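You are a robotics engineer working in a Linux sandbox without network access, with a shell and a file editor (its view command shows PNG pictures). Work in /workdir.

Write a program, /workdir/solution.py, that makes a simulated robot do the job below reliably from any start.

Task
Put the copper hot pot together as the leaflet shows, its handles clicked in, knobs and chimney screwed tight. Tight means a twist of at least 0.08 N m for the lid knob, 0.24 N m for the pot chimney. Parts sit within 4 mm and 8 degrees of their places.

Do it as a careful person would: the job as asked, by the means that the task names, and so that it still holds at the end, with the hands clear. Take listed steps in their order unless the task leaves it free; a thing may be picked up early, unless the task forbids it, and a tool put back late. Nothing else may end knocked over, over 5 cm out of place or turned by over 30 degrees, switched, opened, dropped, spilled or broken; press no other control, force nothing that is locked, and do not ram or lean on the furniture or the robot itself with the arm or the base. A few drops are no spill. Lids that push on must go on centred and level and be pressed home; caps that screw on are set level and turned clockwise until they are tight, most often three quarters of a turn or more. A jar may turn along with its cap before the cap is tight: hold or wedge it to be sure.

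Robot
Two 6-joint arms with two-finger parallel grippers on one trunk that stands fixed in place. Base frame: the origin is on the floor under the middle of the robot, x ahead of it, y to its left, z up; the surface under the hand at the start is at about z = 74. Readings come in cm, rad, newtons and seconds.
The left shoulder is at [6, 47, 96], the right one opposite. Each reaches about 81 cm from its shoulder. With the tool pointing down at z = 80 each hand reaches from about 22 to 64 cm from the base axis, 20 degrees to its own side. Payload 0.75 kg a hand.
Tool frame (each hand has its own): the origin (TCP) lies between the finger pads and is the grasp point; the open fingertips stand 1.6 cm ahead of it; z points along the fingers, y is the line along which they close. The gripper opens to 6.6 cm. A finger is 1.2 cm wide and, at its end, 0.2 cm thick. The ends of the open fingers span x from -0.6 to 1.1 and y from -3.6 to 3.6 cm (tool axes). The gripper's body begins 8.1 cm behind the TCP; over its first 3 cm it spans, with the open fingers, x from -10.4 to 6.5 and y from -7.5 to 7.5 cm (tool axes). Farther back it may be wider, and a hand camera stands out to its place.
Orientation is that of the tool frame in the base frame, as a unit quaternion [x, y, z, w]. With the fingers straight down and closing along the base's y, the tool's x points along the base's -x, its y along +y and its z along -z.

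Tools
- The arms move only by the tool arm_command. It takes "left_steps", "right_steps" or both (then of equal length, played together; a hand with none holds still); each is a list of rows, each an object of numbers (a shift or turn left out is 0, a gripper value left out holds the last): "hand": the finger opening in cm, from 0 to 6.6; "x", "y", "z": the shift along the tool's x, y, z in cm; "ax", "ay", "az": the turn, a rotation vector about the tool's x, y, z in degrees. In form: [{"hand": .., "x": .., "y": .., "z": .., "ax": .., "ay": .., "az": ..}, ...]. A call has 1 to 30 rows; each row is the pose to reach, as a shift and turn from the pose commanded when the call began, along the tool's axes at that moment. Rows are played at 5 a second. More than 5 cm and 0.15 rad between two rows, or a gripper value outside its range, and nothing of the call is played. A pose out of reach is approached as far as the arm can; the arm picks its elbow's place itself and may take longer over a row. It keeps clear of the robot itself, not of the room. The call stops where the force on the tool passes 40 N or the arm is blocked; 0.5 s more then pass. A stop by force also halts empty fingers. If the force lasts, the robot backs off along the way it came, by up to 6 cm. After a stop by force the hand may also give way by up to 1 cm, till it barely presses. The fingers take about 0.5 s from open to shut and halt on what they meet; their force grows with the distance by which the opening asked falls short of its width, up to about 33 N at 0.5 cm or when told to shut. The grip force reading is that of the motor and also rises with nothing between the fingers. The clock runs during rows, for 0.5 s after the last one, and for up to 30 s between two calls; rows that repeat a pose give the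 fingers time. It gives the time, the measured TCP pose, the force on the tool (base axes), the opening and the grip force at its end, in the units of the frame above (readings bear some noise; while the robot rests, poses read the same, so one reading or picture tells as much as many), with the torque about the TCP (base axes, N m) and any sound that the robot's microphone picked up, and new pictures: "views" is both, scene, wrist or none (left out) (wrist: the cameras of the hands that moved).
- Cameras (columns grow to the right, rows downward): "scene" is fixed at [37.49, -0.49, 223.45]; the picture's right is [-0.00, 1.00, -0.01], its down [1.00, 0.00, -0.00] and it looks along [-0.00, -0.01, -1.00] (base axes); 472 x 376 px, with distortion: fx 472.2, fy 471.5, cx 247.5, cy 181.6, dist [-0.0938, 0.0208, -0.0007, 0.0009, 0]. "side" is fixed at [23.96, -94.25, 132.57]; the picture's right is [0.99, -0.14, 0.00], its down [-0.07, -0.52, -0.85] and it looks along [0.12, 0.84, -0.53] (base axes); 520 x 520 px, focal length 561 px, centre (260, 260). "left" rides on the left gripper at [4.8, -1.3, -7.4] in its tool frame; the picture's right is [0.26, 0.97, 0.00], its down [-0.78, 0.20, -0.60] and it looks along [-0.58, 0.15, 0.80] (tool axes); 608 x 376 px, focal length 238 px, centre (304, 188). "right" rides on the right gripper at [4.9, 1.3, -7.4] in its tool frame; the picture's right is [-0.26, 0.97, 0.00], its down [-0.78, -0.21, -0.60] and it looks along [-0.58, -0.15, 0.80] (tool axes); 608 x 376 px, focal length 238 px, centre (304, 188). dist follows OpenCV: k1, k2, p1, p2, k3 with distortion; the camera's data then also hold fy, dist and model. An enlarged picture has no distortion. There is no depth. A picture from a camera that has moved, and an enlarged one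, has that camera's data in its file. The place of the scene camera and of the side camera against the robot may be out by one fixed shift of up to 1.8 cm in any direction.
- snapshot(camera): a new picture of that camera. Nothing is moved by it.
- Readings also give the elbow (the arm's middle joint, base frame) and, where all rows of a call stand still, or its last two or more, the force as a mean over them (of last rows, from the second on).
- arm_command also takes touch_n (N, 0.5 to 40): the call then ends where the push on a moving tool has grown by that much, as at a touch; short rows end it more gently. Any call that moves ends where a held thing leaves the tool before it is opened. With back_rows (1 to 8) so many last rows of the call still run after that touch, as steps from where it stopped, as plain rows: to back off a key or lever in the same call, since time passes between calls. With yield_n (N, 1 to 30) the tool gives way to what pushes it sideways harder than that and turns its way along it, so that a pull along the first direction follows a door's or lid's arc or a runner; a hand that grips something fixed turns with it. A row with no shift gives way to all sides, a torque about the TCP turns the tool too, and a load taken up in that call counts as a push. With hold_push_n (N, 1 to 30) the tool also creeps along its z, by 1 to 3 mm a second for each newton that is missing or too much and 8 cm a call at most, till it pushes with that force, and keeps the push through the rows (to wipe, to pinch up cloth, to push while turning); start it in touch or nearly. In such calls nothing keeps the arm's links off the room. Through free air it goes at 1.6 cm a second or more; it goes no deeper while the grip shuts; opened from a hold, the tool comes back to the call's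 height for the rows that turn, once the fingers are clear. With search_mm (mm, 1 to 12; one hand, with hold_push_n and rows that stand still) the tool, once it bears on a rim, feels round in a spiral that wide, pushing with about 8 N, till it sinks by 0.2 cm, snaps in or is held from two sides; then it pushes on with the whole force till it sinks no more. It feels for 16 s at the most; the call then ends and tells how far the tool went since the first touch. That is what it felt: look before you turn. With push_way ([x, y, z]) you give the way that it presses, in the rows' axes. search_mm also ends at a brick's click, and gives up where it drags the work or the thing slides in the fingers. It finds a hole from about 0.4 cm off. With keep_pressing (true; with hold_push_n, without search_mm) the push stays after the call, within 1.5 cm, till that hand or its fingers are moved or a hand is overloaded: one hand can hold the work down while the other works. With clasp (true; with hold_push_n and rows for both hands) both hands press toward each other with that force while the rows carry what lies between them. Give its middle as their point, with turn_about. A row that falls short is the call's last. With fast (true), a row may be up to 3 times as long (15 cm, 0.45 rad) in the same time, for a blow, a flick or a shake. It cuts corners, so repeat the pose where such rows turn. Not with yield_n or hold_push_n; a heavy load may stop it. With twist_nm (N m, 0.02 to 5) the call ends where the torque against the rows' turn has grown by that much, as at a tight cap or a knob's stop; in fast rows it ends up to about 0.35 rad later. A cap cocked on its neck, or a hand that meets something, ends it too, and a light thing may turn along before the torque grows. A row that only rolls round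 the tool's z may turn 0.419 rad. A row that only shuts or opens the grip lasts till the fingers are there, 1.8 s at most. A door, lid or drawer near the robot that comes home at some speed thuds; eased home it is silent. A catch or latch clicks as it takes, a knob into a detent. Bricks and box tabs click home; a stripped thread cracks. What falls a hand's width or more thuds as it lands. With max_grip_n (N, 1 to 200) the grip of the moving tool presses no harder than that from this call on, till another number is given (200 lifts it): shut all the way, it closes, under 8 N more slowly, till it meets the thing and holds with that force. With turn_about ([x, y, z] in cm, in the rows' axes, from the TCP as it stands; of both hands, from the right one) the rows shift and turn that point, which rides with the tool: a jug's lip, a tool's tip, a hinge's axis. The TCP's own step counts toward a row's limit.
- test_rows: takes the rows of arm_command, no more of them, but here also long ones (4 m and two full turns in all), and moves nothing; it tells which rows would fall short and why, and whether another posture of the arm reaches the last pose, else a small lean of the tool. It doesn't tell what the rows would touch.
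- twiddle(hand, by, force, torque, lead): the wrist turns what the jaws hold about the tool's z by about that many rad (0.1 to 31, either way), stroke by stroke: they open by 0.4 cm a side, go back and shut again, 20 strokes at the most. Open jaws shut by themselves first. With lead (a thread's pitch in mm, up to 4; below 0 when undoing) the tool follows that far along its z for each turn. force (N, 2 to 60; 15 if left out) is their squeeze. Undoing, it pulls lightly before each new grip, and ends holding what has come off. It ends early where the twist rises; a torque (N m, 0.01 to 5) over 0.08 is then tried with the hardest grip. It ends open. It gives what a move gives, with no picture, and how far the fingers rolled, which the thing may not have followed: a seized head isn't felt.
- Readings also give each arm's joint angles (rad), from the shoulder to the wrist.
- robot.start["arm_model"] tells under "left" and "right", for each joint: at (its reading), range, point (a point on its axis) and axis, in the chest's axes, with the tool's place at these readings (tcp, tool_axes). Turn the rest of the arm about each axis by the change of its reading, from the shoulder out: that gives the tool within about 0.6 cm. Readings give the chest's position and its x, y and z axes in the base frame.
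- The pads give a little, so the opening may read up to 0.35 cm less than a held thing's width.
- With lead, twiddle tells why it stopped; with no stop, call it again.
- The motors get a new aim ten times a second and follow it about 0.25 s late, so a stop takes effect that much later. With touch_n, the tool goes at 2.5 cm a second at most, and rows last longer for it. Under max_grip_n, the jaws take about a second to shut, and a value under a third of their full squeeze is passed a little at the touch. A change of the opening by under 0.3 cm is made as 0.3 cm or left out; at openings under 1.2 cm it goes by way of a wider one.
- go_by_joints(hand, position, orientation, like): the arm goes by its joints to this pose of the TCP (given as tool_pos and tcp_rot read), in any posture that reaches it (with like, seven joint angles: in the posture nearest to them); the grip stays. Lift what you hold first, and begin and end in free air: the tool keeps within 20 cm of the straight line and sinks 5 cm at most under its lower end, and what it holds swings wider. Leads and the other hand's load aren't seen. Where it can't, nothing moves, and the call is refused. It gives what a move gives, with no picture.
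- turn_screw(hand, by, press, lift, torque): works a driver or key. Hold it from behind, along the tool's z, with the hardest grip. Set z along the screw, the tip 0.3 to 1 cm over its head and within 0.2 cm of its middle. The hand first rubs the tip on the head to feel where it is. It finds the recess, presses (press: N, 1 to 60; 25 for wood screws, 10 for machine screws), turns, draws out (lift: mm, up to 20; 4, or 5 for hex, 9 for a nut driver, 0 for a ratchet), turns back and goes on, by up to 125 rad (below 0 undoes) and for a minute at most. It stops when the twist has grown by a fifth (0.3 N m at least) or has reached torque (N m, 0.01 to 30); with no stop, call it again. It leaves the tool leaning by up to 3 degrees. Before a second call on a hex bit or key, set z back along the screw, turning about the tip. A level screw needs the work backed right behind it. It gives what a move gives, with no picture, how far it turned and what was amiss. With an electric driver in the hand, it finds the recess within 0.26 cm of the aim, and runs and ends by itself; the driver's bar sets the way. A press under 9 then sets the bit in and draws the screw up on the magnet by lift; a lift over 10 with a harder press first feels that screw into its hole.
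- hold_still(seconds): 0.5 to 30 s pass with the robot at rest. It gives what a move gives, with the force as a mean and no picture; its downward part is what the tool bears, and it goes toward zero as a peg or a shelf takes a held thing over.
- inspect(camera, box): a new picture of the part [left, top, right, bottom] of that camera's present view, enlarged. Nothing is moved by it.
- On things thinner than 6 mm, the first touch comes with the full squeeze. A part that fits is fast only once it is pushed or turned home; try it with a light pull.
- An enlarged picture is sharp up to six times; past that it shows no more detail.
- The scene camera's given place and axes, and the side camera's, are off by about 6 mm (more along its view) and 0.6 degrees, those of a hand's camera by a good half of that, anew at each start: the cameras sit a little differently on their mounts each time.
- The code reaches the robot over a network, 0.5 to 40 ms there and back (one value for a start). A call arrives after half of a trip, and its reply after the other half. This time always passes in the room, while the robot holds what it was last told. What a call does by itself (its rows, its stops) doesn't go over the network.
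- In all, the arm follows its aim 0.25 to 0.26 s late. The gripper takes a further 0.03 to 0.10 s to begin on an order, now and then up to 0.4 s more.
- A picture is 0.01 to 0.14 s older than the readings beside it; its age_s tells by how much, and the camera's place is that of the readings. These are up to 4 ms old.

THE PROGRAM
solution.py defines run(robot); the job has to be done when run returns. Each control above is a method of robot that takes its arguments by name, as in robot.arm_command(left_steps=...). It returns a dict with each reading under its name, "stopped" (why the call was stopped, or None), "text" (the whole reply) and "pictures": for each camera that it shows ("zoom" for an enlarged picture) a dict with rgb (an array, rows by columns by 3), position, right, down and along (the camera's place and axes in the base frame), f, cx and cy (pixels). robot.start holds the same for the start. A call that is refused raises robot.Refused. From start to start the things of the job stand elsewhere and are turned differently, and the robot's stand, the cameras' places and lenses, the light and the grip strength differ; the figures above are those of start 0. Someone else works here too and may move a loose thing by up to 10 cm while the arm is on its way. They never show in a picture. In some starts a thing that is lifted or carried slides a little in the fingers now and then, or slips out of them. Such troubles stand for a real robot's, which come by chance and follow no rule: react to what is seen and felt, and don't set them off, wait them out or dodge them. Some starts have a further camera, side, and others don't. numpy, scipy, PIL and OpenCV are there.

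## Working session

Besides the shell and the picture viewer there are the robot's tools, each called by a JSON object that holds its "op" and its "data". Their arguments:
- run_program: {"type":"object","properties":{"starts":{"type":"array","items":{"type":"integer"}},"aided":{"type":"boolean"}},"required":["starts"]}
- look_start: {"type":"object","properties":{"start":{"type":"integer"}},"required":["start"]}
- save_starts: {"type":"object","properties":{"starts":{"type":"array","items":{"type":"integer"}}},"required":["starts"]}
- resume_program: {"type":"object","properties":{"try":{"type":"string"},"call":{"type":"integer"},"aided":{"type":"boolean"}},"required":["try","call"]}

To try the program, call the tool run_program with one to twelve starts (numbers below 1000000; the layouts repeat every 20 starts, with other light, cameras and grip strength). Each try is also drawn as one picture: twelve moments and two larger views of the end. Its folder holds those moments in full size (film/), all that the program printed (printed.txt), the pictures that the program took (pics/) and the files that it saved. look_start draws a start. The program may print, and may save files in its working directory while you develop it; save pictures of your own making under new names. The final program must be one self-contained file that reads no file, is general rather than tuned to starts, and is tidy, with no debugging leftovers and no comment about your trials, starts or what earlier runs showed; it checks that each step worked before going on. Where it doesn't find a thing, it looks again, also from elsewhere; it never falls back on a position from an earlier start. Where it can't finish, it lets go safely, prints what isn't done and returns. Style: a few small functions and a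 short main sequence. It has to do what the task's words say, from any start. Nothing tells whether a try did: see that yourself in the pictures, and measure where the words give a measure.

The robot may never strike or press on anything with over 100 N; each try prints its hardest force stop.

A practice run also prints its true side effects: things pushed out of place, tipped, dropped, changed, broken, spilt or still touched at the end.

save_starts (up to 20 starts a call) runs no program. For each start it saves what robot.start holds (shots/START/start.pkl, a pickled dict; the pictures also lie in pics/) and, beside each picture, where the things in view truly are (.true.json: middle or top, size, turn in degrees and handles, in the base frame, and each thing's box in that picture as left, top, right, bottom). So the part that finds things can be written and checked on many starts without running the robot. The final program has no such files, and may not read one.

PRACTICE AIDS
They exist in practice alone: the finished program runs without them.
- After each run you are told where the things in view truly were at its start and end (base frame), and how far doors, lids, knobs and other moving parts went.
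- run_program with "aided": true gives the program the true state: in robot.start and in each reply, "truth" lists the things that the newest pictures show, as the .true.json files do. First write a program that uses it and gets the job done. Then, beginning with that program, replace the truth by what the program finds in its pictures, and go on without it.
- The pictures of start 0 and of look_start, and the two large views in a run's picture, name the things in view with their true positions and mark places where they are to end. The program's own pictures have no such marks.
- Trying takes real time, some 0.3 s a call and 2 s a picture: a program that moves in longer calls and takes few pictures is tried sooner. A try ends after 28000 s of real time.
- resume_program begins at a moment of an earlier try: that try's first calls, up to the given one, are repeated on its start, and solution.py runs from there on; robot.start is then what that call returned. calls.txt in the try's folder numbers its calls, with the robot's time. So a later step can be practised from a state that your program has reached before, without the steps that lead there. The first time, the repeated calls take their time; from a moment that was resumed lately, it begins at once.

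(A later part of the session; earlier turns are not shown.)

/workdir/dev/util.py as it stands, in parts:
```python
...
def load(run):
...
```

{"op": "resume_program", "data": {"try": "016_start4", "call": 359, "aided": true}}

```text
start 4: the program ran to its end; ended at 1023 s after 329 calls; force stops 0; side effects: none; picture: runs/017_start4/film.png
truly, at the start (base frame, cm): copper hot pot middle [44.5, -3.0, 81.2], turned -90.0 degrees; ash pan middle [27.1, 22.7, 76.0], turned -13.0 degrees; fire grate middle [34.3, -26.3, 78.5], turned -94.0 degrees; charcoal stick middle [33.7, -35.3, 78.1], turned -94.0 degrees; broth divider middle [30.9, -47.2, 76.9], turned -94.0 degrees; broth divider middle [34.8, -47.5, 76.9], turned -94.0 degrees; broth divider middle [38.8, -47.8, 76.9], turned -94.0 degrees; broth divider middle [42.8, -48.0, 76.9], turned -94.0 degrees; half lid middle [37.1, 23.5, 75.9], turned -92.0 degrees; half lid middle [49.9, 23.0, 75.9], turned -92.0 degrees; draught pipe middle [55.6, -28.7, 76.9], turned -94.0 degrees; damper cap middle [52.0, -38.5, 76.1], turned -94.0 degrees; loop handle middle [42.4, 40.3, 77.3], turned -92.0 degrees; loop handle middle [51.4, 40.0, 77.3], turned -92.0 degrees; lid knob middle [27.4, 41.0, 75.7], turned -92.0 degrees; lid knob middle [33.4, 40.7, 75.7], turned -92.0 degrees
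truly, at the end (base frame, cm): copper hot pot middle [31.3, -4.5, 81.2], turned -65.0 degrees; ash pan middle [27.1, -6.5, 76.2], turned -65.0 degrees; fire grate middle [31.3, -4.5, 86.6], turned 10.0 degrees; charcoal stick middle [31.3, -4.5, 86.7], turned 10.0 degrees; broth divider middle [37.3, -6.7, 82.5], turned -20.0 degrees; broth divider middle [33.5, 1.6, 82.5], turned 70.0 degrees; broth divider middle [29.2, -10.7, 82.5], turned -110.0 degrees; broth divider middle [25.3, -2.3, 82.5], turned 160.0 degrees; half lid middle [26.8, -6.7, 87.0], turned -65.0 degrees; half lid middle [35.9, -2.4, 87.0], turned 115.0 degrees; draught pipe middle [55.6, -28.7, 76.9], turned -94.0 degrees; damper cap middle [52.0, -38.5, 76.1], turned -94.0 degrees; loop handle middle [36.1, -14.9, 86.5], turned 115.0 degrees; loop handle middle [26.6, 5.8, 86.5], turned -65.0 degrees; lid knob middle [37.1, -1.8, 88.8], turned 92.0 degrees; lid knob middle [25.7, 3.2, 87.5], turned -125.0 degrees
trouble: the knob is not where it should be
trouble: the knob is not where it should be
trouble: the knob is not where it should be
Traceback (most recent call last):
  File "solution.py", line 1506, in run
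    _run(Spy(robot))
    ~~~~^^^^^^^^^^^^
  File "solution.py", line 1425, in run
    persist(world, install, min((t for t in world.all(kind) if not t.placed), key=lambda t: t.pose[0, 3]))
    ~~~~~~~^^^^^^^^^^^^^^^^^^^^^^^^^^^^^^^^^^^^^^^^^^^^^^^^^^^^^^^^^^^^^^^^^^^^^^^^^^^^^^^^^^^^^^^^^^^^^^^
  File "solution.py", line 1400, in persist
    raise Mishap("it was tried several times")
<run_path>.Mishap: it was tried several times
```

```bash
cd /workdir; python3 dev/log.py 017_start4 0 1000 | cut -c1-420 | head -150
```

```text
360 checkpoint t487 r F 0 -1 -6 Tz -0.02 gap 6.60/0  [checkpoint label 7] [plan handle cost 0.34 9.08] 
361 park/travel t488 r F -1 -1 -6 Tz 0.02 gap 6.60/0  z 90.00 miss -0.2 0.2 0.2 
362 park/travel t490 r F 2 4 -3 Tz 0.03 gap 6.60/0  z 105.46 miss 1.2 -0.0 4.6 
363 take/travel t494 l F -10 1 2 Tz 0.04 gap 6.58/0  z 84.68 miss 0.3 0.5 -0.5 364 PIC <han 0.77> 0.3mm 0.1d | hand 0.59 d1.4 e(2 1 0) tilt 0.1/0 yaw -0 | hand 0.74 d0.4 e(3 1 0) tilt 0.1/0 yaw -0 
365 take/reach t495 l F 2 -2 5 Tz -0.04 gap 6.58/0  z 82.88 miss 0.4 0.9 0.1 366 PIC <han 0.80> 0.6mm 0.1d | hand 0.63 d0.6 e(2 1 0) tilt 0.2/0 yaw -0 | hand 0.79 d0.8 e(3 1 -0) tilt 0.2/0 yaw -0 
367 take/reach t497 l F 11 -1 -4 Tz 0.00 gap 2.57/0  z 82.87 miss 0.3 0.4 0.1 
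368 take/reach t499 l F 2 0 5 Tz 0.03 gap 2.57/0  z 80.51 miss 0.3 0.2 0.3 
369 take/grip t501 l F -2 0 5 Tz -0.03 gap 0.66/34  
370 fetch/lift t502 l F -2 -1 -8 Tz 0.00 gap 0.66/33  z 83.55 miss -0.6 -0.4 0.6 371 PIC <han 0.72> 0.2mm 0.0d | hand 0.91 d0.3 e(2 1 0) tilt 0.2/0 yaw -0 | hand* 0.68 d0.5 e(2 1 -1) tilt 0.2/1 yaw 1 [plan handle cost 0.30 3314.23] 
372 lower_in/travel t506 l F -10 14 -6 Tz 0.01 gap 0.66/33  z 94.92 miss -0.7 0.0 -1.1 
373 lower_in/travel t507 l F 3 -3 5 Tz 0.00 gap 0.66/33  z 93.16 miss -0.3 -0.3 -0.6 374 PIC <pot 0.73> <han 0.59> 1.0mm 0.3d | pot 0.71 d1.4 e(4 1 -1) tilt 0.2/0 yaw 0 | hand* 0.55 d0.1 e(3 1 2) tilt 0.4/0 yaw 0 
375 lower_in/reach t510 l F 4 -6 4 Tz 0.04 gap 0.66/33  z 92.03 miss 1.1 0.7 -0.4 376 PIC <han 0.67> 0.3mm 0.1d | pot 0.68 d0.6 e(4 0 -1) tilt 0.1/0 yaw 0 | hand* 0.65 d0.3 e(4 1 0) tilt 0.3/1 yaw 0 
377 line_up/reach t511 l F -2 2 1 Tz 0.00 gap 0.66/33  z 91.20 miss -0.4 0.5 -3.4 
378 line_up/reach t512 l F 2 -3 -6 Tz -0.01 gap 0.66/33  z 91.41 miss 0.3 0.1 -1.3 
379 line_up/reach t513 l F 12 -16 0 Tz -0.01 gap 0.66/33  z 91.39 miss -0.5 -0.6 -1.5 380 PIC 0.2mm 0.0d | pot 0.74 d0.2 e(4 0 -1) tilt 0.1/0 yaw 0 | hand* 0.75 d0.2 e(4 1 1) tilt 0.4/1 yaw 0 
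381 line_up/reach t515 l F -2 2 -7 Tz 0.01 gap 0.66/32  z 91.44 miss -0.4 -0.2 -1.2 
382 line_up/reach t516 l F -2 2 0 Tz 0.01 gap 0.66/33  z 91.60 miss -0.0 -1.0 0.5 
383 line_up/reach t517 l F 1 -3 -0 Tz 0.06 gap 0.66/33  z 91.60 miss -0.0 -0.9 0.5 384 PIC 0.1mm 0.1d | pot 0.68 d0.3 e(4 0 -1) tilt 0.1/0 yaw 0 | hand* 0.75 d0.1 e(4 1 1) tilt 0.5/1 yaw 0 
385 line_up/reach t518 l F -8 12 -3 Tz 0.03 gap 0.66/34  z 91.59 miss -0.5 0.8 0.2 
386 line_up/reach t520 l F -5 8 -0 Tz -0.01 gap 0.66/33  z 91.63 miss -0.4 0.4 0.6 387 PIC 0.2mm 0.1d | pot 0.71 d0.4 e(4 0 -1) tilt 0.1/0 yaw 0 | hand* 0.73 d0.1 e(3 1 0) tilt 0.1/0 yaw 0 
388 <genexpr>/sinks t521 l F 2 -3 5 Tz -0.02 gap 0.66/33  z 90.13 miss 0.0 -0.2 -0.8 389 PIC 0.1mm 0.1d | pot 0.72 d0.2 e(4 0 -1) tilt 0.1/0 yaw 0 | hand* 0.66 d0.1 e(4 1 0) tilt 0.1/0 yaw 0 [peck down True height 0.28 off 0.02 -0.04 0.27] 
390 install/press_home t523 l F 10 -13 8 Tz 0.02 gap 0.66/33  z 89.97 miss -0.4 0.6 1.0 [press force 6 off -0.08 0.05 0.10 clicked False] 
391 install/press_home t524 l F 6 -9 17 Tz -0.06 gap 0.66/33 heard: snap z 89.86 miss -0.4 0.5 -0.1 [press force 12 off -0.06 0.05 -0.01 clicked True] 
392 install/let_go t525 l F -4 6 -6 Tz 0.02 gap 0.66/33  
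393 let_go/grip t527 l F -3 4 -2 Tz 0.01 gap 1.76/0  
394 install/let_go t528 l F -1 2 -7 Tz -0.02 gap 1.76/0  z 93.84 miss -0.4 0.9 -0.1 
395 let_go/grip t530 l F 1 -2 -5 Tz 0.01 gap 6.60/0  396 PIC <han 0.86> 0.2mm 0.1d | pot 0.77 d0.3 e(4 0 -1) tilt 0.1/0 yaw 0 | hand 0.84 d1.6 e(3 2 -0) tilt 0.3/0 yaw 0 [placed handle off -0.12 -0.04 -0.07 turn -0.13 -0.11 0.26] 
397 checkpoint t531 r F 0 2 -1 Tz 0.02 gap 6.60/0  [checkpoint label 8] [plan handle cost 9.07] 
398 park/travel t534 l F 4 -8 4 Tz 0.01 gap 6.60/0  z 105.24 miss 0.8 -1.2 2.4 
399 take/travel t537 r F -10 -13 -4 Tz -0.01 gap 6.60/0  z 94.50 miss -0.4 0.7 -0.4 
400 take/travel t538 r F 1 4 5 Tz 0.00 gap 6.60/0  z 92.83 miss -0.3 -0.5 -1.0 401 PIC <pot 0.73> 0.5mm 0.4d | pot 0.76 d0.9 e(4 0 -1) tilt 0.1/0 yaw 0 | char 0.68 d0.3 e(4 1 -1) tilt 0.1/0 | grat 0.36 d0.4 e(4 1 -1) tilt 0.2/0 
402 take/reach t540 r F 2 2 4 Tz 0.00 gap 6.60/0  z 91.37 miss -0.4 -0.1 0.4 403 PIC <pot 0.74> 0.4mm 0.1d | pot 0.78 d0.2 e(4 0 -1) tilt 0.2/0 yaw 0 | char 0.70 d0.3 e(4 1 -1) tilt 0.2/0 | grat 0.34 d0.2 e(4 1 -1) tilt 0.2/0 
404 take/reach t542 r F -8 -13 -3 Tz 0.00 gap 6.60/0  z 91.19 miss -0.4 -0.4 -1.4 
405 take/reach t544 r F 1 2 5 Tz -0.01 gap 6.60/0  z 88.92 miss -0.4 -0.6 -0.1 
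406 take/grip t546 r F 1 4 9 Tz 0.05 gap 5.98/33  
407 move_pot/slide_pot t549 r F -4 -9 1 Tz 0.99 gap 5.98/33  z 88.90 miss -1.1 1.5 -0.1 408 PIC [yaw by 0.00 scores 0.08 0.66 0.05] 0.0mm 0.0d | pot* 0.72 d1.4 e(5 1 -1) tilt 0.3/0 yaw -0 | char 0.69 d1.3 e(5 0 -1) tilt 0.3/0 | grat 0.37 d1.3 e(5 1 -1) tilt 0.4/0 
409 move_pot/slide_pot t552 r F -9 -14 -2 Tz 0.99 gap 6.03/33  z 88.85 miss -0.4 1.0 -0.7 410 PIC [yaw by 2.00 scores 0.09 0.57 0.01] 0.0mm 0.0d | pot* 0.75 d1.3 e(5 0 -1) tilt 0.2/0 yaw 0 | char 0.71 d1.6 e(4 0 -1) tilt 0.2/0 | grat 0.33 d1.5 e(4 1 -1) tilt 0.3/0 
411 move_pot/slide_pot t555 r F 9 17 -2 Tz 0.86 gap 6.03/33  z 88.82 miss -0.5 0.4 -0.5 412 PIC [yaw by -0.00 scores 0.08 0.63 0.03] 0.0mm 0.0d | pot* 0.77 d1.2 e(5 1 -1) tilt 0.2/0 yaw 0 | char 0.72 d1.3 e(4 1 -1) tilt 0.2/0 | grat 0.34 d1.3 e(4 1 -1) tilt 0.3/0 
413 slide_pot/let_go t558 r F 8 13 5 Tz 0.00 gap 6.03/33  
414 let_go/grip t559 r F -0 -1 -2 Tz -0.05 gap 6.60/0  
415 slide_pot/let_go t561 r F -1 -2 -6 Tz 0.01 gap 6.60/0  z 92.95 miss -0.3 -0.3 0.9 
416 let_go/grip t562 r F 1 0 -7 Tz -0.04 gap 6.60/0  417 PIC <pot 0.75> 0.1mm 0.1d | pot 0.78 d0.3 e(5 1 -0) tilt 0.2/0 yaw -0 | char 0.74 d0.3 e(4 2 -0) tilt 0.2/0 | grat 0.48 d0.3 e(4 1 -0) tilt 0.3/0 [plan handle cost 0.16] 
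418 park/travel t564 r F -0 -0 -7 Tz -0.02 gap 6.60/0  z 94.58 miss -0.3 0.4 -0.2 
419 park/travel t567 r F 3 8 4 Tz -0.08 gap 6.60/0  z 105.04 miss -1.2 -1.0 0.4 
420 take/travel t570 l F -14 1 -1 Tz -0.06 gap 6.60/0  z 84.66 miss 0.3 -0.3 1.3 421 PIC <han 0.78> 0.6mm 0.1d | hand 0.73 d0.6 e(2 1 1) tilt 0.3/0 yaw -0 
422 take/reach t572 l F 4 1 4 Tz 0.06 gap 6.60/0  z 82.99 miss 0.4 0.6 0.5 423 PIC <han 0.81> 0.7mm 0.1d | hand 0.80 d0.8 e(2 1 1) tilt 0.2/0 yaw -0 
424 take/reach t574 l F -5 1 2 Tz 0.02 gap 2.60/0  z 82.92 miss -0.4 0.4 0.1 
425 take/reach t575 l F 3 -0 5 Tz -0.06 gap 2.60/0  z 80.46 miss -0.4 -0.1 -0.6 
426 take/grip t577 l F 4 0 8 Tz -0.09 gap 0.68/33  
427 fetch/lift t579 l F -2 1 -8 Tz 0.01 gap 0.68/33  z 83.37 miss 0.3 0.2 -0.6 428 PIC <han 0.78> 0.1mm 0.0d | hand* 0.71 d0.6 e(3 2 1) tilt 0.3/0 yaw -0 [plan handle cost 0.17] 
429 lower_in/travel t583 l F -6 14 -4 Tz 0.01 gap 0.68/33  z 94.75 miss -0.6 -1.5 -0.9 
430 lower_in/travel t584 l F 1 -3 5 Tz 0.00 gap 0.68/33  z 93.06 miss 0.3 0.4 0.3 431 PIC <pot 0.76> <han 0.63> 0.7mm 0.1d | pot 0.74 d0.7 e(5 1 -0) tilt 0.2/0 yaw -0 | hand* 0.62 d0.1 e(3 1 2) tilt 0.2/0 yaw 0 
432 lower_in/reach t587 l F 2 -4 4 Tz 0.00 gap 0.68/33  z 91.83 miss -0.0 0.3 -1.2 433 PIC <han 0.77> 0.3mm 0.0d | pot 0.72 d0.4 e(5 1 -0) tilt 0.3/0 yaw -0 | hand* 0.71 d0.4 e(4 1 2) tilt 0.2/0 yaw -0 
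434 line_up/reach t588 l F 2 -2 4 Tz -0.02 gap 0.68/33  z 91.40 miss 0.0 1.2 -0.2 
435 line_up/reach t589 l F -2 4 -4 Tz 0.03 gap 0.68/33  z 91.35 miss 0.2 0.3 -0.7 
436 line_up/reach t591 l F 8 -13 -1 Tz -0.04 gap 0.68/33  z 91.49 miss 0.6 0.1 0.6 437 PIC 0.2mm 0.1d | pot 0.74 d0.6 e(5 1 -0) tilt 0.3/0 yaw -0 | hand* 0.73 d0.3 e(3 0 1) tilt 0.4/1 yaw -0 
438 line_up/reach t592 l F 5 -5 3 Tz -0.01 gap 0.68/33  z 91.42 miss -0.2 -0.4 -0.2 
439 line_up/reach t593 l F -3 6 -4 Tz 0.04 gap 0.68/33  z 91.43 miss -0.8 0.8 -0.2 
440 line_up/reach t594 l F 3 -5 -1 Tz 0.00 gap 0.66/33  z 91.43 miss -0.4 0.7 -0.1 441 PIC 0.1mm 0.0d | pot 0.76 d0.1 e(5 1 -0) tilt 0.3/0 yaw -0 | hand* 0.76 d0.1 e(4 1 1) tilt 0.3/0 yaw -0 
442 line_up/reach t595 l F -4 8 1 Tz 0.03 gap 0.66/33  z 91.42 miss -0.2 0.1 -0.2 443 PIC 0.0mm 0.0d | pot 0.74 d0.0 e(5 1 -0) tilt 0.4/0 yaw -0 | hand* 0.74 d0.1 e(4 1 0) tilt 0.4/1 yaw -0 
444 <genexpr>/sinks t597 l F 2 -3 5 Tz 0.00 gap 0.66/32  z 90.13 miss -0.4 -0.2 0.4 445 PIC 0.2mm 0.1d | pot 0.77 d0.3 e(5 1 -0) tilt 0.4/0 yaw -0 | hand* 0.70 d0.0 e(4 1 0) tilt 0.6/1 yaw 1 [peck down True height 0.41 off 0.00 -0.00 0.41] 
446 install/press_home t599 l F 1 -2 13 Tz -0.04 gap 0.66/33  z 89.87 miss -0.3 -0.3 1.3 [press force 6 off -0.04 -0.02 0.13 clicked False] 
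447 install/press_home t600 l F 0 -5 16 Tz -0.06 gap 0.66/32 heard: snap z 89.78 miss 0.1 -0.6 0.4 [press force 12 off -0.02 -0.08 0.04 clicked True] 
448 install/let_go t601 l F 4 -8 -3 Tz 0.02 gap 0.66/33  
449 let_go/grip t603 l F 3 -8 -1 Tz 0.00 gap 1.76/0  
450 install/let_go t604 l F 0 1 -7 Tz 0.02 gap 1.76/0  z 93.84 miss 0.4 -1.0 0.6 
451 let_go/grip t606 l F 2 -2 -6 Tz 0.02 gap 6.60/0  452 PIC <han 0.87> 0.2mm 0.1d | pot 0.75 d0.4 e(5 1 -0) tilt 0.4/0 yaw -0 | hand 0.85 d0.9 e(3 -0 -0) tilt 0.2/0 yaw -0 [placed handle off -0.09 -0.06 -0.04 turn 0.19 -0.09 0.09] 
453 checkpoint t608 r F 1 2 1 Tz -0.02 gap 6.60/0  [checkpoint label 9] [plan lid cost 0.86 1.13] 
454 take/travel t612 l F 2 -2 4 Tz -0.16 gap 6.60/0  z 83.54 miss 1.1 0.0 -0.7 
455 take/travel t614 l F 3 -1 5 Tz -0.12 gap 6.60/0  z 81.57 miss 1.2 0.3 -0.3 456 PIC <lid 0.82> 0.3mm 0.3d | pot 0.50 d1.5 e(5 1 -0) tilt 0.4/0 yaw -0 | lid 0.81 d0.6 e(4 2 -0) tilt 0.1/0 yaw -0 | lid 0.80 d0.5 e(4 2 0) tilt 0.1/0 yaw -0 
457 take/reach t615 l F 1 0 5 Tz -0.14 gap 6.60/0  z 79.87 miss 1.0 1.9 -2.0 
458 take/reach t616 l F 10 -3 -5 Tz -0.07 gap 6.60/0  z 79.94 miss 0.8 0.4 -1.2 459 PIC <lid 0.82> 0.2mm 0.1d | lid 0.79 d0.4 e(4 2 -0) tilt 0.2/0 yaw -0 
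460 take/reach t618 l F -2 1 -6 Tz 0.13 gap 2.38/0  z 79.97 miss 0.3 0.3 -0.8 
461 take/reach t620 l F -5 3 6 Tz -0.12 gap 2.38/0  z 77.62 miss 0.0 0.9 -1.2 
462 take/grip t622 l F -6 4 3 Tz 0.11 gap 0.46/33  
463 fetch/lift t623 l F -2 0 -10 Tz 0.13 gap 0.46/33  z 80.30 miss -1.0 1.0 -3.4 464 PIC <lid 0.73> 0.1mm 0.0d | pot 0.49 d0.2 e(5 1 -0) tilt 0.4/0 yaw -0 | lid* 0.70 d0.4 e(3 1 -1) tilt 0.3/0 yaw -0 | lid 0.82 d0.3 e(4 2 0) tilt 0.0/0 yaw -0 [plan lid cost 0.85 3693.03] 
465 lower_in/travel t626 l F -1 1 -10 Tz 0.06 gap 0.46/32  z 86.80 miss 0.5 0.9 -1.4 
466 lower_in/travel t629 l F -8 20 -6 Tz -0.03 gap 0.46/33  z 94.70 miss -0.1 -0.2 -3.1 
467 lower_in/travel t630 l F 2 -4 5 Tz 0.02 gap 0.46/33  z 93.12 miss 0.8 -1.3 0.1 468 PIC <pot 0.81> <lid 0.67> 0.3mm 0.0d | pot 0.82 d0.4 e(5 1 -0) tilt 0.4/0 yaw -0 | lid* 0.64 d0.1 e(5 2 2) tilt 0.5/1 yaw -0 
469 lower_in/reach t633 l F 2 -4 4 Tz -0.01 gap 0.46/33  z 90.40 miss 0.5 0.4 -1.1 470 PIC <lid 0.69> 0.2mm 0.0d | pot 0.80 d0.2 e(5 1 -0) tilt 0.4/0 yaw -0 | lid* 0.66 d0.1 e(5 1 2) tilt 0.5/1 yaw 1 
471 line_up/reach t634 l F 1 -5 4 Tz 0.00 gap 0.46/33  z 89.76 miss 1.4 1.1 -2.1 
472 line_up/reach t636 l F 1 -3 -6 Tz -0.03 gap 0.46/33  z 89.78 miss 0.8 0.7 -1.8 
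473 line_up/reach t637 l F 6 -14 -3 Tz -0.03 gap 0.46/33  z 89.83 miss 0.7 0.2 -1.3 474 PIC 0.3mm 0.0d | pot 0.82 d0.4 e(5 1 -0) tilt 0.4/0 yaw -0 | lid* 0.68 d0.0 e(5 2 1) tilt 0.4/0 yaw 1 
475 <genexpr>/sinks t638 l F 4 -8 14 Tz -0.06 gap 0.46/33  z 88.89 miss 1.1 -1.1 4.3 476 PIC 0.5mm 0.1d | pot 0.80 d0.7 e(5 1 -0) tilt 0.4/0 yaw -0 | lid* 0.64 d0.1 e(6 1 1) tilt 0.5/0 yaw -0 [peck down True height 0.17 off 0.15 -0.03 0.13] 
477 install/let_go t640 l F -3 6 -3 Tz 0.06 gap 0.46/33  
478 let_go/grip t641 l F -3 6 -3 Tz 0.01 gap 1.56/0  
479 install/let_go t643 l F -1 2 -7 Tz 0.02 gap 1.56/0  z 92.67 miss 1.9 0.0 -1.1 
480 let_go/grip t644 l F -0 -2 -6 Tz 0.00 gap 6.58/0  481 PIC <lid 0.75> 0.6mm 0.3d | pot 0.80 d0.8 e(5 1 -0) tilt 0.3/0 yaw -0 | lid 0.77 d1.2 e(5 1 -0) tilt 0.2/0 yaw -0 [placed lid off 0.08 -0.02 0.04 turn -0.03 0.49 0.00] 
482 checkpoint t646 r F 1 0 0 Tz -0.02 gap 6.60/0  [checkpoint label 10] [plan lid cost 1.13] 
483 take/travel t647 l F -1 2 -8 Tz 0.01 gap 6.58/0  z 94.89 miss 0.7 0.3 0.3 
484 take/travel t652 l F -15 10 -0 Tz -0.07 gap 6.58/0  z 81.50 miss -0.5 -0.0 -1.5 485 PIC <lid 0.78> 0.8mm 0.2d | lid 0.81 d1.5 e(4 1 0) tilt 0.1/0 yaw -0 
486 take/reach t654 l F 3 -3 4 Tz 0.02 gap 6.58/0  z 79.99 miss -0.5 -0.2 -1.0 487 PIC <lid 0.79> 0.3mm 0.2d | lid 0.78 d0.5 e(4 1 0) tilt 0.2/0 yaw -0 
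488 take/reach t655 l F 17 -11 -5 Tz 0.06 gap 2.35/0  z 80.00 miss 0.7 0.3 -0.9 
489 take/reach t657 l F 3 -3 3 Tz 0.05 gap 2.35/0  z 77.68 miss 0.0 -0.4 -0.9 
490 take/grip t659 l F -6 4 4 Tz -0.10 gap 0.44/33  
491 fetch/lift t661 l F -3 1 -8 Tz -0.04 gap 0.44/33  z 80.27 miss -0.5 0.0 -3.2 492 PIC <lid 0.74> 0.1mm 0.1d | lid* 0.74 d0.5 e(5 2 -1) tilt 0.4/0 yaw -1 [plan lid cost 1.14] 
493 lower_in/travel t663 l F -1 1 -8 Tz -0.04 gap 0.44/32  z 85.92 miss 0.4 0.4 -3.5 
494 lower_in/travel t668 l F -13 17 -5 Tz 0.08 gap 0.44/33  z 94.84 miss 0.3 0.4 -2.9 
495 lower_in/travel t669 l F 3 -4 4 Tz -0.02 gap 0.44/33  z 92.75 miss -0.6 0.5 -2.9 496 PIC <pot 0.75> <lid 0.63> 0.6mm 0.2d | pot 0.87 d0.8 e(5 1 -0) tilt 0.4/0 yaw -0 | lid 0.67 d0.4 e(5 1 -0) tilt 0.4/0 yaw -0 | lid* 0.60 d0.1 e(4 2 2) tilt 0.5/0 yaw -0 
497 lower_in/reach t671 l F 2 -3 4 Tz -0.03 gap 0.44/33  z 90.23 miss 0.2 0.8 -2.2 498 PIC <lid 0.64> 0.2mm 0.1d | pot 0.85 d0.4 e(5 1 -0) tilt 0.4/0 yaw -0 | lid* 0.62 d0.1 e(3 1 2) tilt 0.3/0 yaw -1 
499 line_up/reach t673 l F 3 -4 3 Tz -0.01 gap 0.44/33  z 89.70 miss -0.6 1.0 -2.0 
500 line_up/reach t674 l F -9 15 -4 Tz 0.03 gap 0.44/33  z 89.81 miss 0.1 1.0 -0.9 
501 line_up/reach t675 l F -0 1 -1 Tz -0.03 gap 0.44/33  z 89.92 miss -0.1 0.4 0.2 502 PIC 0.2mm 0.0d | pot 0.89 d0.2 e(5 1 -0) tilt 0.4/0 yaw -0 | lid* 0.64 d0.2 e(4 1 2) tilt 0.4/1 yaw -0 
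503 <genexpr>/sinks t677 l F 6 -6 14 Tz -0.03 gap 0.44/33  z 88.82 miss 0.5 -1.0 4.0 504 PIC 0.3mm 0.0d | pot 0.85 d0.3 e(5 1 -0) tilt 0.4/0 yaw -0 | lid* 0.68 d0.2 e(4 0 1) tilt 0.7/0 yaw -0 [peck down True height 0.21 off -0.15 0.11 0.17] 
505 install/let_go t678 l F -5 7 -4 Tz 0.00 gap 0.44/33  
506 let_go/grip t680 l F -4 6 -3 Tz 0.06 gap 1.54/0  
507 install/let_go t682 l F 1 -4 -6 Tz 0.06 gap 1.54/0  z 92.86 miss 2.2 0.3 1.7 
508 let_go/grip t683 l F 0 -3 -6 Tz 0.02 gap 6.56/0  509 PIC <lid 0.77> 0.4mm 0.1d | pot 0.86 d0.5 e(5 1 -1) tilt 0.3/0 yaw -0 | lid 0.57 d0.4 e(4 1 -0) tilt 0.4/0 yaw 180 | lid 0.74 d1.3 e(4 1 -0) tilt 0.4/0 yaw 0 [placed lid off -0.11 0.05 0.05 turn -0.22 -0.67 0.37] 
510 checkpoint t685 r F -0 0 2 Tz 0.00 gap 6.60/0  [checkpoint label 11] [plan knob cost 11.91 8.09] 
511 park/travel t686 l F -2 1 -7 Tz -0.03 gap 6.56/0  z 94.73 miss 0.5 0.9 -0.2 
512 park/travel t689 l F 4 -9 4 Tz -0.05 gap 6.56/0  z 105.08 miss -0.9 0.1 0.8 
513 take/travel t694 r F -10 -14 -2 Tz 0.00 gap 6.60/0  z 94.50 miss 1.2 -1.6 -0.6 
514 take/travel t696 r F 0 -1 4 Tz 0.05 gap 6.60/0  z 92.75 miss -0.6 -0.0 -2.0 515 PIC <pot 0.74> 0.4mm 0.1d | pot 0.77 d0.3 e(5 1 -1) tilt 0.3/0 yaw -0 | lid 0.74 d0.5 e(4 1 -0) tilt 0.4/0 yaw 179 | lid 0.79 d0.5 e(4 1 -0) tilt 0.5/0 yaw 0 | char 0.76 d0.3 e(4 2 -1) tilt 0.3/0 | grat 0.47 d0.3 e(4 1 -1) tilt 0.4/0 
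516 take/reach t698 r F 0 1 5 Tz 0.00 gap 6.60/0  z 91.24 miss 0.5 -0.5 -1.0 517 PIC <pot 0.73> 0.4mm 0.0d | pot 0.77 d0.4 e(5 1 -1) tilt 0.3/0 yaw -0 | lid 0.64 d0.5 e(4 1 -0) tilt 0.3/0 yaw 179 | lid 0.73 d0.2 e(4 1 0) tilt 0.2/0 yaw 0 | char 0.81 d0.4 e(4 2 -1) tilt 0.3/0 | grat 0.52 d0.4 e(4 1 -1) tilt 0.4/0 
518 take/reach t699 r F 9 15 0 Tz 0.03 gap 6.60/0  z 91.37 miss 0.6 -0.2 0.3 
519 take/reach t701 r F -1 -1 3 Tz 0.00 gap 6.60/0  z 88.87 miss -0.2 -1.1 -0.7 
520 take/grip t703 r F 6 8 8 Tz 0.05 gap 5.98/33  
521 move_pot/slide_pot t706 r F -1 1 -8 Tz -0.85 gap 6.01/33  z 88.84 miss -0.1 -2.6 -0.1 522 PIC [yaw by -2.00 scores -0.01 0.54 0.07] 0.1mm 0.0d | pot* 0.78 d0.8 e(3 1 -0) tilt 0.2/0 yaw -0 | lid 0.69 d0.9 e(3 1 -0) tilt 0.6/0 yaw 179 | lid 0.76 d1.0 e(3 1 0) tilt 0.4/0 yaw -0 | char 0.75 d0.9 e(4 1 -1) tilt 0.2/0 | grat 0.39 d0.9 e(4 1 -1) tilt 0.2/0 
523 move_pot/slide_pot t709 r F -9 -14 0 Tz -1.14 gap 6.05/33  z 88.78 miss 0.1 -2.1 -0.3 524 PIC [yaw by -2.00 scores -0.06 0.54 0.09] 0.0mm 0.0d | pot* 0.82 d0.9 e(3 1 -0) tilt 0.3/0 yaw -0 | lid 0.74 d1.3 e(4 1 -0) tilt 0.7/0 yaw 180 | lid 0.80 d1.3 e(4 1 0) tilt 0.6/0 yaw 0 | char 0.73 d1.2 e(4 2 -1) tilt 0.3/0 | grat 0.43 d1.2 e(4 1 -1) tilt 0.3/0 
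525 move_pot/slide_pot t712 r F -10 -17 -1 Tz -0.97 gap 6.05/33  z 88.80 miss 0.8 -1.7 0.2 526 PIC [yaw by 0.00 scores -0.02 0.61 0.08] 0.0mm 0.0d | pot* 0.81 d0.6 e(4 0 -1) tilt 0.3/0 yaw 0 | lid 0.70 d1.2 e(4 1 -0) tilt 0.7/0 yaw 180 | lid 0.78 d1.2 e(4 1 0) tilt 0.6/0 yaw 0 | char 0.73 d1.0 e(4 1 -1) tilt 0.3/0 | grat 0.41 d1.0 e(3 1 -1) tilt 0.3/0 
527 slide_pot/let_go t714 r F -5 -7 -7 Tz -0.01 gap 6.05/33  
528 let_go/grip t716 r F 4 7 1 Tz 0.04 gap 6.60/0  
529 slide_pot/let_go t717 r F -1 -1 -7 Tz 0.01 gap 6.60/0  z 92.86 miss -0.3 0.3 0.5 
530 let_go/grip t718 r F 0 1 -7 Tz 0.00 gap 6.60/0  531 PIC <pot 0.78> 0.2mm 0.1d | pot 0.80 d0.3 e(4 1 -0) tilt 0.3/0 yaw -1 | lid 0.72 d0.9 e(4 1 0) tilt 0.8/0 yaw 180 | lid 0.83 d0.9 e(4 2 1) tilt 0.6/0 yaw -180 | char 0.80 d0.8 e(4 1 -0) tilt 0.3/0 | grat 0.54 d0.7 e(4 1 -0) tilt 0.3/0 [plan knob cost 4207.36 1.13] 
532 park/travel t721 r F -0 -0 -7 Tz 0.00 gap 6.60/0  z 94.58 miss 0.4 1.0 -0.1 
533 park/travel t724 r F 4 8 3 Tz -0.04 gap 6.60/0  z 105.04 miss 0.0 -0.8 0.4 
534 take/travel t726 l F -6 0 0 Tz -0.01 gap 6.56/0  z 92.14 miss -0.2 -1.5 1.6 
535 take/travel t728 l F 3 -2 7 Tz -0.06 gap 6.56/0  z 81.22 miss 0.7 0.5 0.3 536 PIC <kno 0.65> 1.4mm 0.1d | pot 0.63 d1.8 e(4 1 -0) tilt 0.3/0 yaw -1 | knob 0.60 d3.2 e(3 1 -0) tilt 0.2/0 | knob 0.63 d2.9 e(3 0 -0) tilt 0.2/0 
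537 take/reach t730 l F 3 -1 6 Tz -0.06 gap 6.56/0  z 79.53 miss 0.1 0.4 0.2 538 PIC <kno 0.71> 0.6mm 0.2d | knob 0.53 d0.8 e(3 1 -1) tilt 0.2/0 | knob 0.68 d1.0 e(3 -0 -1) tilt 0.2/0 
539 take/reach t731 l F -1 2 5 Tz -0.08 gap 4.55/0  z 79.45 miss -0.7 0.4 -0.1 
540 take/reach t733 l F 4 1 6 Tz 0.03 gap 4.55/0  z 77.07 miss 0.1 0.5 0.1 
541 take/grip t735 l F 3 -0 4 Tz -0.09 gap 2.62/33  
542 fetch/lift t736 l F -2 -0 -10 Tz 0.08 gap 2.62/33  z 79.92 miss 0.0 0.3 -0.9 543 PIC <kno 0.61> 0.0mm 0.1d | knob 0.66 d0.3 e(3 0 -1) tilt 0.2/0 | knob* 0.60 d0.3 e(3 -0 -2) tilt 0.4/0 [plan knob cost 4140.21 0.26] 
544 lower_in/travel t741 l F -8 17 -4 Tz -0.03 gap 2.62/33  z 93.68 miss -0.4 -0.6 -0.7 545 PIC <pot 0.74> <kno 0.57> 0.8mm 0.3d | pot 0.77 d2.2 e(4 1 0) tilt 0.2/0 yaw -1 | knob* 0.55 d0.0 e(4 0 -1) tilt 1.0/0 
546 lower_in/reach t743 l F 2 -3 4 Tz -0.07 gap 2.62/33  z 92.23 miss -0.1 -0.1 -0.3 547 PIC <kno 0.58> 0.4mm 0.1d | pot 0.75 d0.6 e(4 1 0) tilt 0.2/0 yaw -1 | knob* 0.56 d0.1 e(4 -0 -1) tilt 0.8/0 
548 line_up/reach t745 l F 10 -19 2 Tz -0.01 gap 2.62/33  z 91.67 miss 0.5 0.6 -0.5 
549 line_up/reach t746 l F 10 -18 2 Tz -0.03 gap 2.62/33  z 91.68 miss 0.2 0.3 -0.5 550 PIC 0.2mm 0.1d | pot 0.75 d0.2 e(4 1 0) tilt 0.2/0 yaw -1 | knob* 0.58 d0.1 e(3 0 -1) tilt 0.7/0 
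551 line_up/reach t748 l F 9 -17 1 Tz 0.01 gap 2.62/33  z 91.77 miss 0.2 0.1 0.3 552 PIC 0.1mm 0.1d | pot 0.77 d0.3 e(4 1 0) tilt 0.2/0 yaw -1 | knob* 0.58 d0.0 e(3 0 -1) tilt 0.5/1 
553 line_up/reach t749 l F 9 -18 0 Tz -0.03 gap 2.62/33  z 91.72 miss 0.8 0.4 -0.1 
554 line_up/reach t750 l F -3 7 -1 Tz 0.06 gap 2.62/33  z 91.75 miss -0.2 0.2 0.1 555 PIC 0.1mm 0.0d | pot 0.77 d0.1 e(4 1 0) tilt 0.2/0 yaw -1 | knob* 0.60 d0.0 e(4 -1 -1) tilt 0.7/1 
556 <genexpr>/sinks t752 l F 0 -4 5 Tz 0.00 gap 2.62/33  z 90.56 miss 0.4 1.2 0.9 557 PIC 0.4mm 0.1d | pot 0.71 d0.6 e(4 1 0) tilt 0.2/0 yaw -1 | knob* 0.63 d0.0 e(3 0 -1) tilt 0.8/1 [peck down True height 0.77 off -0.09 0.09 0.77] 
558 install/screw t820 l F -2 6 0 Tz -0.02 gap 6.60/0 fingers rolled: 1.798 | strokes: 5 559 PIC 1.3mm 0.3d | pot 0.85 d2.6 e(4 1 0) tilt 0.2/0 yaw -1 | knob 0.25 d2.3 e(6 2 2) tilt 0.3/0 
560 install/let_go t821 l F -2 2 -1 Tz 0.00 gap 6.60/0  
561 let_go/grip t822 l F -6 14 -2 Tz -0.03 gap 3.81/0  
562 install/let_go t824 l F -2 2 -7 Tz -0.01 gap 3.81/0  z 92.04 miss -0.6 0.6 -9.3 
563 let_go/grip t825 l F -1 3 -6 Tz 0.07 gap 6.60/0  564 PIC <kno 0.67> 0.2mm 0.1d | pot 0.85 d0.2 e(4 1 0) tilt 0.3/0 yaw -1 | knob 0.61 d3.7 e(4 2 -2) tilt 0.5/0 [placed knob off -0.31 0.11 0.14 turn -0.09 -0.23 -0.03] 
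565 checkpoint t827 r F 1 -0 1 Tz 0.00 gap 6.60/0  [checkpoint label 12] [plan knob cost 4168.53] 
566 park/travel t828 l F -2 4 -6 Tz 0.05 gap 6.60/0  z 93.38 miss -0.4 0.7 -6.5 
567 travel/swing_to t829 l F 4 -5 -4 Tz -0.02 gap 6.60/0  Exception ignored on flushing sys.stdout:
BrokenPipeError: [Errno 32] Broken pipe
```

```bash
cd /workdir; python3 - <<'E'
import sys; sys.path.insert(0,'dev')
from util import *
L=load('017_start4')
for l in L:
    if l['name']=='twiddle':
        print(l['n'],l['args']); t=l['reply']['text']; print('\n'.join(x[:300] for x in t.splitlines() if not x.startswith(('truth','right_','chest')))); print([k for k in l['reply']]); print(l['reply']['stopped'])
        print([ (t['name'],t['centre'],t['foot_top_z'],t['yaw'],t['tilt'],[k for k in t]) for t in l['reply']['truth'] if 'knob' in t['name']])
E
python3 dev/log.py 017_start4 583 640 | cut -c1-330 | grep -v 'line_up' | tail -42
```

```text
558 {'hand': 'left', 'by': 12.0, 'force': 15, 'torque': 0.13, 'lead': 1.5}
t: 819.7
left_tool_pos: [28.77, 1.61, 89.59]
left_tcp_rot: [0.881, -0.471, -0.04, 0.013]
left_ft_force: [-2.4, 5.8, 0.2]
left_mean force: [-0.55, 2.08, 1.7]
left_torque: [-0.13, -0.16, -0.02]
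left_finger_gap: 6.6
left_finger_force: 0.0
left_joint angles: [1.08, 0.639, 0.0, 1.171, 0.068, 1.386, -3.06]
left_elbow: [16.7, 27.0, 116.59]
fingers rolled: 1.798
strokes: 5
['stopped', 'text', 't', 'left_tool_pos', 'left_tcp_rot', 'left_ft_force', 'left_mean force', 'left_torque', 'left_finger_gap', 'left_finger_force', 'left_joint angles', 'left_elbow', 'right_tool_pos', 'right_tcp_rot', 'right_ft_force', 'right_mean force', 'right_torque', 'right_finger_gap', 'right_finger_force', 'right_joint angles', 'right_elbow', 'chest position', 'chest axes', 'fingers rolled', 'strokes', 'truth', 'pictures']
None
[('lid knob', [28.6, 1.2, 88.8], [87.5, 90.1], 180.0, 0, ['name', 'centre', 'size', 'yaw', 'tilt', 'foot_top_z']), ('lid knob', [33.4, 40.7, 75.7], [74.4, 77.0], -92.0, 0, ['name', 'centre', 'size', 'yaw', 'tilt', 'foot_top_z'])]
669 {'hand': 'left', 'by': 12.0, 'force': 15, 'torque': 0.13, 'lead': 1.5}
t: 996.1
left_tool_pos: [28.15, 1.95, 90.45]
left_tcp_rot: [0.999, 0.036, -0.035, 0.0]
left_ft_force: [-0.1, 1.0, 1.0]
left_mean force: [-0.46, 1.11, 0.74]
left_torque: [-0.08, 0.06, -0.02]
left_finger_gap: 0.0
left_finger_force: 4.4
left_joint angles: [1.089, 0.592, 0.0, 1.223, 0.065, 1.358, -1.997]
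left_elbow: [15.99, 27.81, 117.6]
fingers rolled: 1.047
strokes: 1
stopped: the grip shut on nothing
['stopped', 'text', 't', 'left_tool_pos', 'left_tcp_rot', 'left_ft_force', 'left_mean force', 'left_torque', 'left_finger_gap', 'left_finger_force', 'left_joint angles', 'left_elbow', 'right_tool_pos', 'right_tcp_rot', 'right_ft_force', 'right_mean force', 'right_torque', 'right_finger_gap', 'right_finger_force', 'right_joint angles', 'right_elbow', 'chest position', 'chest axes', 'fingers rolled', 'strokes', 'truth', 'pictures']
the grip shut on nothing
[('lid knob', [37.1, -1.8, 88.8], [87.5, 90.1], 92.0, 0, ['name', 'centre', 'size', 'yaw', 'tilt', 'foot_top_z']), ('lid knob', [25.7, 3.2, 87.5], [85.3, 89.8], -125.0, 126, ['name', 'centre', 'size', 'yaw', 'tilt', 'foot_top_z'])]
584 slide_pot/let_go t861 r F -0 0 -7 Tz -0.02 gap 6.60/0  z 92.86 miss -0.4 -0.1 -1.4 
585 let_go/grip t862 r F -1 0 -6 Tz -0.02 gap 6.60/0  586 PIC <pot 0.36> 0.6mm 0.3d | pot 0.51 d4.1 e(2 -1 -1) tilt 0.4/0 yaw -58 | lid 0.20 d4.4 e(2 -0 -0) tilt 0.0/0 yaw -60 | lid 0.37 d4.4 e(2 -0 1) tilt 0.3/0 yaw 121 | char 0.67 d4.3 e(3 1 -1) tilt 0.4/0 | grat 0.46 d4.3 e(4 -0 -1) tilt 0.4/0 
587 take/travel t866 r F 1 3 -7 Tz -0.02 gap 6.60/0  z 94.55 miss -0.5 -0.4 -0.2 
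588 take/travel t867 r F -10 -15 -3 Tz -0.04 gap 6.60/0  z 94.49 miss 0.5 -0.9 -0.3 
589 take/travel t868 r F 2 3 5 Tz 0.09 gap 6.60/0  z 92.91 miss 1.1 -0.4 -0.2 590 PIC <pot 0.45> 0.4mm 0.1d | pot 0.64 d0.7 e(3 -1 -1) tilt 0.3/0 yaw -58 | lid 0.29 d0.5 e(2 -0 0) tilt 0.1/0 yaw -60 | lid 0.37 d0.5 e(2 0 1) tilt 0.2/0 yaw 121 | char 0.68 d0.5 e(3 1 -1) tilt 0.3/0 | grat 0.43 d0.5 e(4 0 -1) tilt 0.4/0 
591 take/reach t871 r F 3 3 5 Tz 0.02 gap 6.60/0  z 91.28 miss 0.5 -0.8 -0.6 592 PIC <pot 0.49> 0.2mm 0.2d | pot 0.67 d0.6 e(3 -1 -0) tilt 0.2/0 yaw -59 | lid 0.17 d0.2 e(2 -0 0) tilt 0.2/0 yaw -60 | lid 0.34 d0.2 e(2 -0 1) tilt 0.4/0 yaw 120 | char 0.72 d0.2 e(4 1 -1) tilt 0.2/0 | grat 0.54 d0.3 e(4 0 -1) tilt 0.2/0 
593 take/reach t873 r F 8 14 -1 Tz 0.00 gap 6.60/0  z 91.12 miss 0.3 -0.7 -2.4 
594 take/reach t875 r F 1 3 4 Tz -0.02 gap 6.60/0  z 88.91 miss 0.4 -1.0 -0.5 
595 take/grip t877 r F 2 2 10 Tz 0.00 gap 6.18/32  
596 move_pot/slide_pot t879 r F -2 14 -0 Tz 0.25 gap 4.97/32  z 89.11 miss -13.3 10.1 2.1 597 PIC [yaw by 14.00 scores -0.09 0.10 0.07] 0.0mm 0.0d | pot* 0.34 d13.6 e(-2 1 2) tilt 2.5/1 yaw -82 | lid 0.06 d8.7 e(-8 -2 1) tilt 2.9/1 yaw 97 | lid 0.24 d8.6 e(-8 -1 2) tilt 2.9/1 yaw -82 | char 0.10 d9.7 e(-6 0 -0) tilt 2.5/1 | grat
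598 slide_pot/let_go t882 r F 3 8 3 Tz 0.12 gap 4.77/30  
599 let_go/grip t884 r F 3 6 0 Tz 0.00 gap 6.58/0  
600 slide_pot/let_go t885 r F 0 0 -8 Tz 0.02 gap 6.58/0  z 92.86 miss 0.2 -1.0 -1.6 
601 let_go/grip t886 r F 1 3 -6 Tz -0.02 gap 6.58/0  602 PIC <pot 0.46> 1.0mm 0.2d | pot 0.74 d3.4 e(1 0 -0) tilt 0.4/0 yaw -82 | lid 0.33 d4.4 e(1 0 1) tilt 0.1/0 yaw -83 | lid 0.42 d4.4 e(1 1 1) tilt 0.4/0 yaw 97 | char 0.38 d4.2 e(3 1 -0) tilt 0.4/0 | grat 0.50 d4.1 e(3 1 -0) tilt 0.5/0 
603 take/travel t889 r F -1 -1 -7 Tz 0.01 gap 6.58/0  z 94.60 miss -0.6 -1.0 -0.7 
604 take/travel t890 r F -10 -16 -4 Tz -0.01 gap 6.58/0  z 94.43 miss 1.0 1.0 -1.4 
605 take/travel t891 r F 3 3 5 Tz 0.01 gap 6.58/0  z 92.92 miss 1.2 0.5 -0.6 606 PIC <pot 0.49> 0.2mm 0.0d | pot 0.68 d0.3 e(1 0 -0) tilt 0.4/0 yaw -82 | lid 0.29 d0.2 e(1 1 1) tilt 0.1/0 yaw -84 | lid 0.48 d0.2 e(1 1 1) tilt 0.4/0 yaw 97 | char 0.44 d0.3 e(3 1 -0) tilt 0.4/0 | grat 0.53 d0.3 e(3 1 -0) tilt 0.4/0 
607 take/reach t893 r F 2 2 5 Tz 0.03 gap 6.58/0  z 91.32 miss 0.7 -0.1 -0.6 608 PIC <pot 0.39> 0.3mm 0.1d | pot 0.67 d0.7 e(1 0 -0) tilt 0.3/0 yaw -82 | lid 0.20 d0.3 e(1 1 1) tilt 0.1/0 yaw -84 | lid 0.25 d0.3 e(1 1 1) tilt 0.4/0 yaw 97 | char 0.23 d0.4 e(3 1 -0) tilt 0.3/0 | grat 0.43 d0.4 e(3 1 -0) tilt 0.4/0 
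609 take/reach t896 r F 10 14 -1 Tz 0.01 gap 6.58/0  z 91.37 miss 0.3 -0.4 -0.2 
610 take/reach t898 r F 2 4 4 Tz 0.00 gap 6.58/0  z 88.96 miss 0.4 -0.9 -0.2 
611 take/grip t900 r F -3 -4 4 Tz -0.01 gap 6.09/33  
612 move_pot/slide_pot t901 r F 9 27 -2 Tz 0.05 gap 6.03/31  z 89.11 miss -5.5 5.1 1.8 613 PIC [yaw by 6.00 scores 0.08] 0.0mm 0.0d | pot* 0.66 d3.1 e(2 2 4) tilt 0.6/1 yaw -79 | lid 0.19 d2.8 e(1 1 2) tilt 0.9/1 yaw 100 | lid 0.46 d2.8 e(1 1 3) tilt 1.1/1 yaw -79 | char 0.27 d2.8 e(2 2 0) tilt 0.6/1 | grat 0.24 d2.8 e(3 2 0) ti
614 move_pot/slide_pot t904 r F 15 17 -5 Tz 0.63 gap 5.98/29  z 88.90 miss 7.6 -2.4 -2.1 615 PIC [yaw by 7.00 scores 0.02 0.09 0.04] 0.0mm 0.0d | pot* 0.68 d1.2 e(2 1 -0) tilt 0.3/0 yaw -77 | lid 0.20 d1.4 e(2 1 1) tilt 0.2/0 yaw 101 | lid 0.39 d1.4 e(2 1 1) tilt 0.4/0 yaw -78 | char 0.30 d1.3 e(3 2 -0) tilt 0.3/0 | grat 0.37 d1
616 slide_pot/let_go t907 r F 7 13 5 Tz -0.04 gap 5.98/30  
617 let_go/grip t908 r F 0 1 -1 Tz -0.02 gap 6.60/0  
618 slide_pot/let_go t910 r F 1 2 -6 Tz 0.00 gap 6.60/0  z 92.85 miss 0.7 -0.2 -0.4 
619 let_go/grip t911 r F 1 3 -5 Tz -0.01 gap 6.60/0  620 PIC <pot 0.46> 0.3mm 0.1d | pot 0.70 d0.3 e(2 1 0) tilt 0.2/0 yaw -78 | lid 0.30 d0.5 e(2 1 1) tilt 0.3/0 yaw 101 | lid 0.48 d0.5 e(2 1 1) tilt 0.5/0 yaw -78 | char 0.41 d0.4 e(3 1 -0) tilt 0.2/0 | grat 0.36 d0.4 e(4 1 -0) tilt 0.2/0 
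621 take/travel t914 r F -1 -1 -7 Tz 0.03 gap 6.60/0  z 94.64 miss 0.5 0.3 -0.3 
622 take/travel t917 r F -9 -14 -3 Tz -0.07 gap 6.60/0  z 94.49 miss 0.7 -0.8 -1.1 
623 take/travel t918 r F 3 2 5 Tz 0.04 gap 6.60/0  z 92.96 miss 0.2 -1.4 -0.5 624 PIC <pot 0.42> 0.5mm 0.2d | pot 0.68 d1.0 e(2 1 0) tilt 0.2/0 yaw -79 | lid 0.37 d0.8 e(1 2 1) tilt 0.5/0 yaw -79 | lid 0.51 d0.8 e(2 1 1) tilt 0.6/0 yaw -78 | char 0.44 d0.8 e(3 1 -0) tilt 0.2/0 | grat 0.37 d0.8 e(4 1 -0) tilt 0.2/0 
625 take/reach t921 r F 2 2 6 Tz -0.02 gap 6.60/0  z 91.33 miss 0.3 -1.2 -0.8 626 PIC <pot 0.42> 0.3mm 0.1d | pot 0.71 d0.6 e(2 1 0) tilt 0.1/0 yaw -79 | lid 0.17 d0.4 e(1 2 1) tilt 0.5/0 yaw -79 | lid 0.31 d0.4 e(2 1 1) tilt 0.6/0 yaw -78 | char 0.35 d0.4 e(3 1 -0) tilt 0.2/0 | grat 0.23 d0.4 e(4 1 -0) tilt 0.1/0 
627 take/reach t924 r F 0 0 -3 Tz -0.01 gap 6.60/0  z 91.33 miss -0.3 -1.7 -0.8 
628 take/reach t925 r F -3 -5 0 Tz -0.01 gap 6.60/0  z 91.34 miss 0.6 0.5 -0.7 
629 take/reach t926 r F 2 2 5 Tz 0.06 gap 6.60/0  z 88.96 miss 0.2 -0.7 -0.5 
630 take/grip t928 r F 3 2 7 Tz -0.02 gap 6.16/33  
631 move_pot/slide_pot t929 r F 17 14 -1 Tz 0.26 gap 6.03/28  z 88.90 miss 10.3 -5.5 -0.2 632 PIC [yaw by -17.00 scores 0.07 0.05 0.01] 0.0mm 0.0d | pot* 0.56 d2.2 e(3 0 -1) tilt 0.3/0 yaw -103 | lid 0.34 d2.1 e(1 2 -1) tilt 0.6/0 yaw -103 | lid 0.60 d2.1 e(3 1 0) tilt 0.6/0 yaw -103 | char 0.29 d2.1 e(4 1 -1) tilt 0.3/0 | grat 
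633 move_pot/slide_pot t933 r F 13 16 -2 Tz -0.26 gap 6.07/30  z 88.90 miss 5.1 -1.4 -0.0 634 PIC [yaw by 30.00 scores -0.00 0.01 0.07] 0.0mm 0.0d | pot* 0.75 d0.9 e(4 1 -1) tilt 0.7/0 yaw -66 | lid 0.33 d1.9 e(1 1 -0) tilt 0.9/0 yaw -67 | lid 0.45 d2.0 e(1 1 0) tilt 0.8/0 yaw 114 | char 0.56 d1.6 e(3 2 -1) tilt 0.7/0 | grat 0.3
635 move_pot/slide_pot t936 r F 10 10 0 Tz 0.30 gap 5.90/32  z 88.86 miss 2.7 -5.8 -0.4 636 PIC [yaw by 3.00 scores 0.01 0.08 -0.03] 0.0mm 0.0d | pot* 0.75 d5.8 e(3 -0 -0) tilt 0.3/0 yaw -87 | lid 0.22 d6.8 e(1 1 1) tilt 0.3/0 yaw -87 | lid 0.30 d6.8 e(1 1 1) tilt 0.2/0 yaw 93 | char 0.35 d6.6 e(4 1 -0) tilt 0.2/0 | grat 0.32 d6
637 slide_pot/let_go t938 r F 0 -0 -0 Tz 0.05 gap 5.90/31  
638 let_go/grip t940 r F 0 0 0 Tz -0.02 gap 6.60/0  
639 slide_pot/let_go t942 r F -0 -1 -7 Tz 0.02 gap 6.60/0  z 92.66 miss 0.1 0.3 -2.1 
640 let_go/grip t943 r F 0 -1 -6 Tz 0.04 gap 6.60/0  
```

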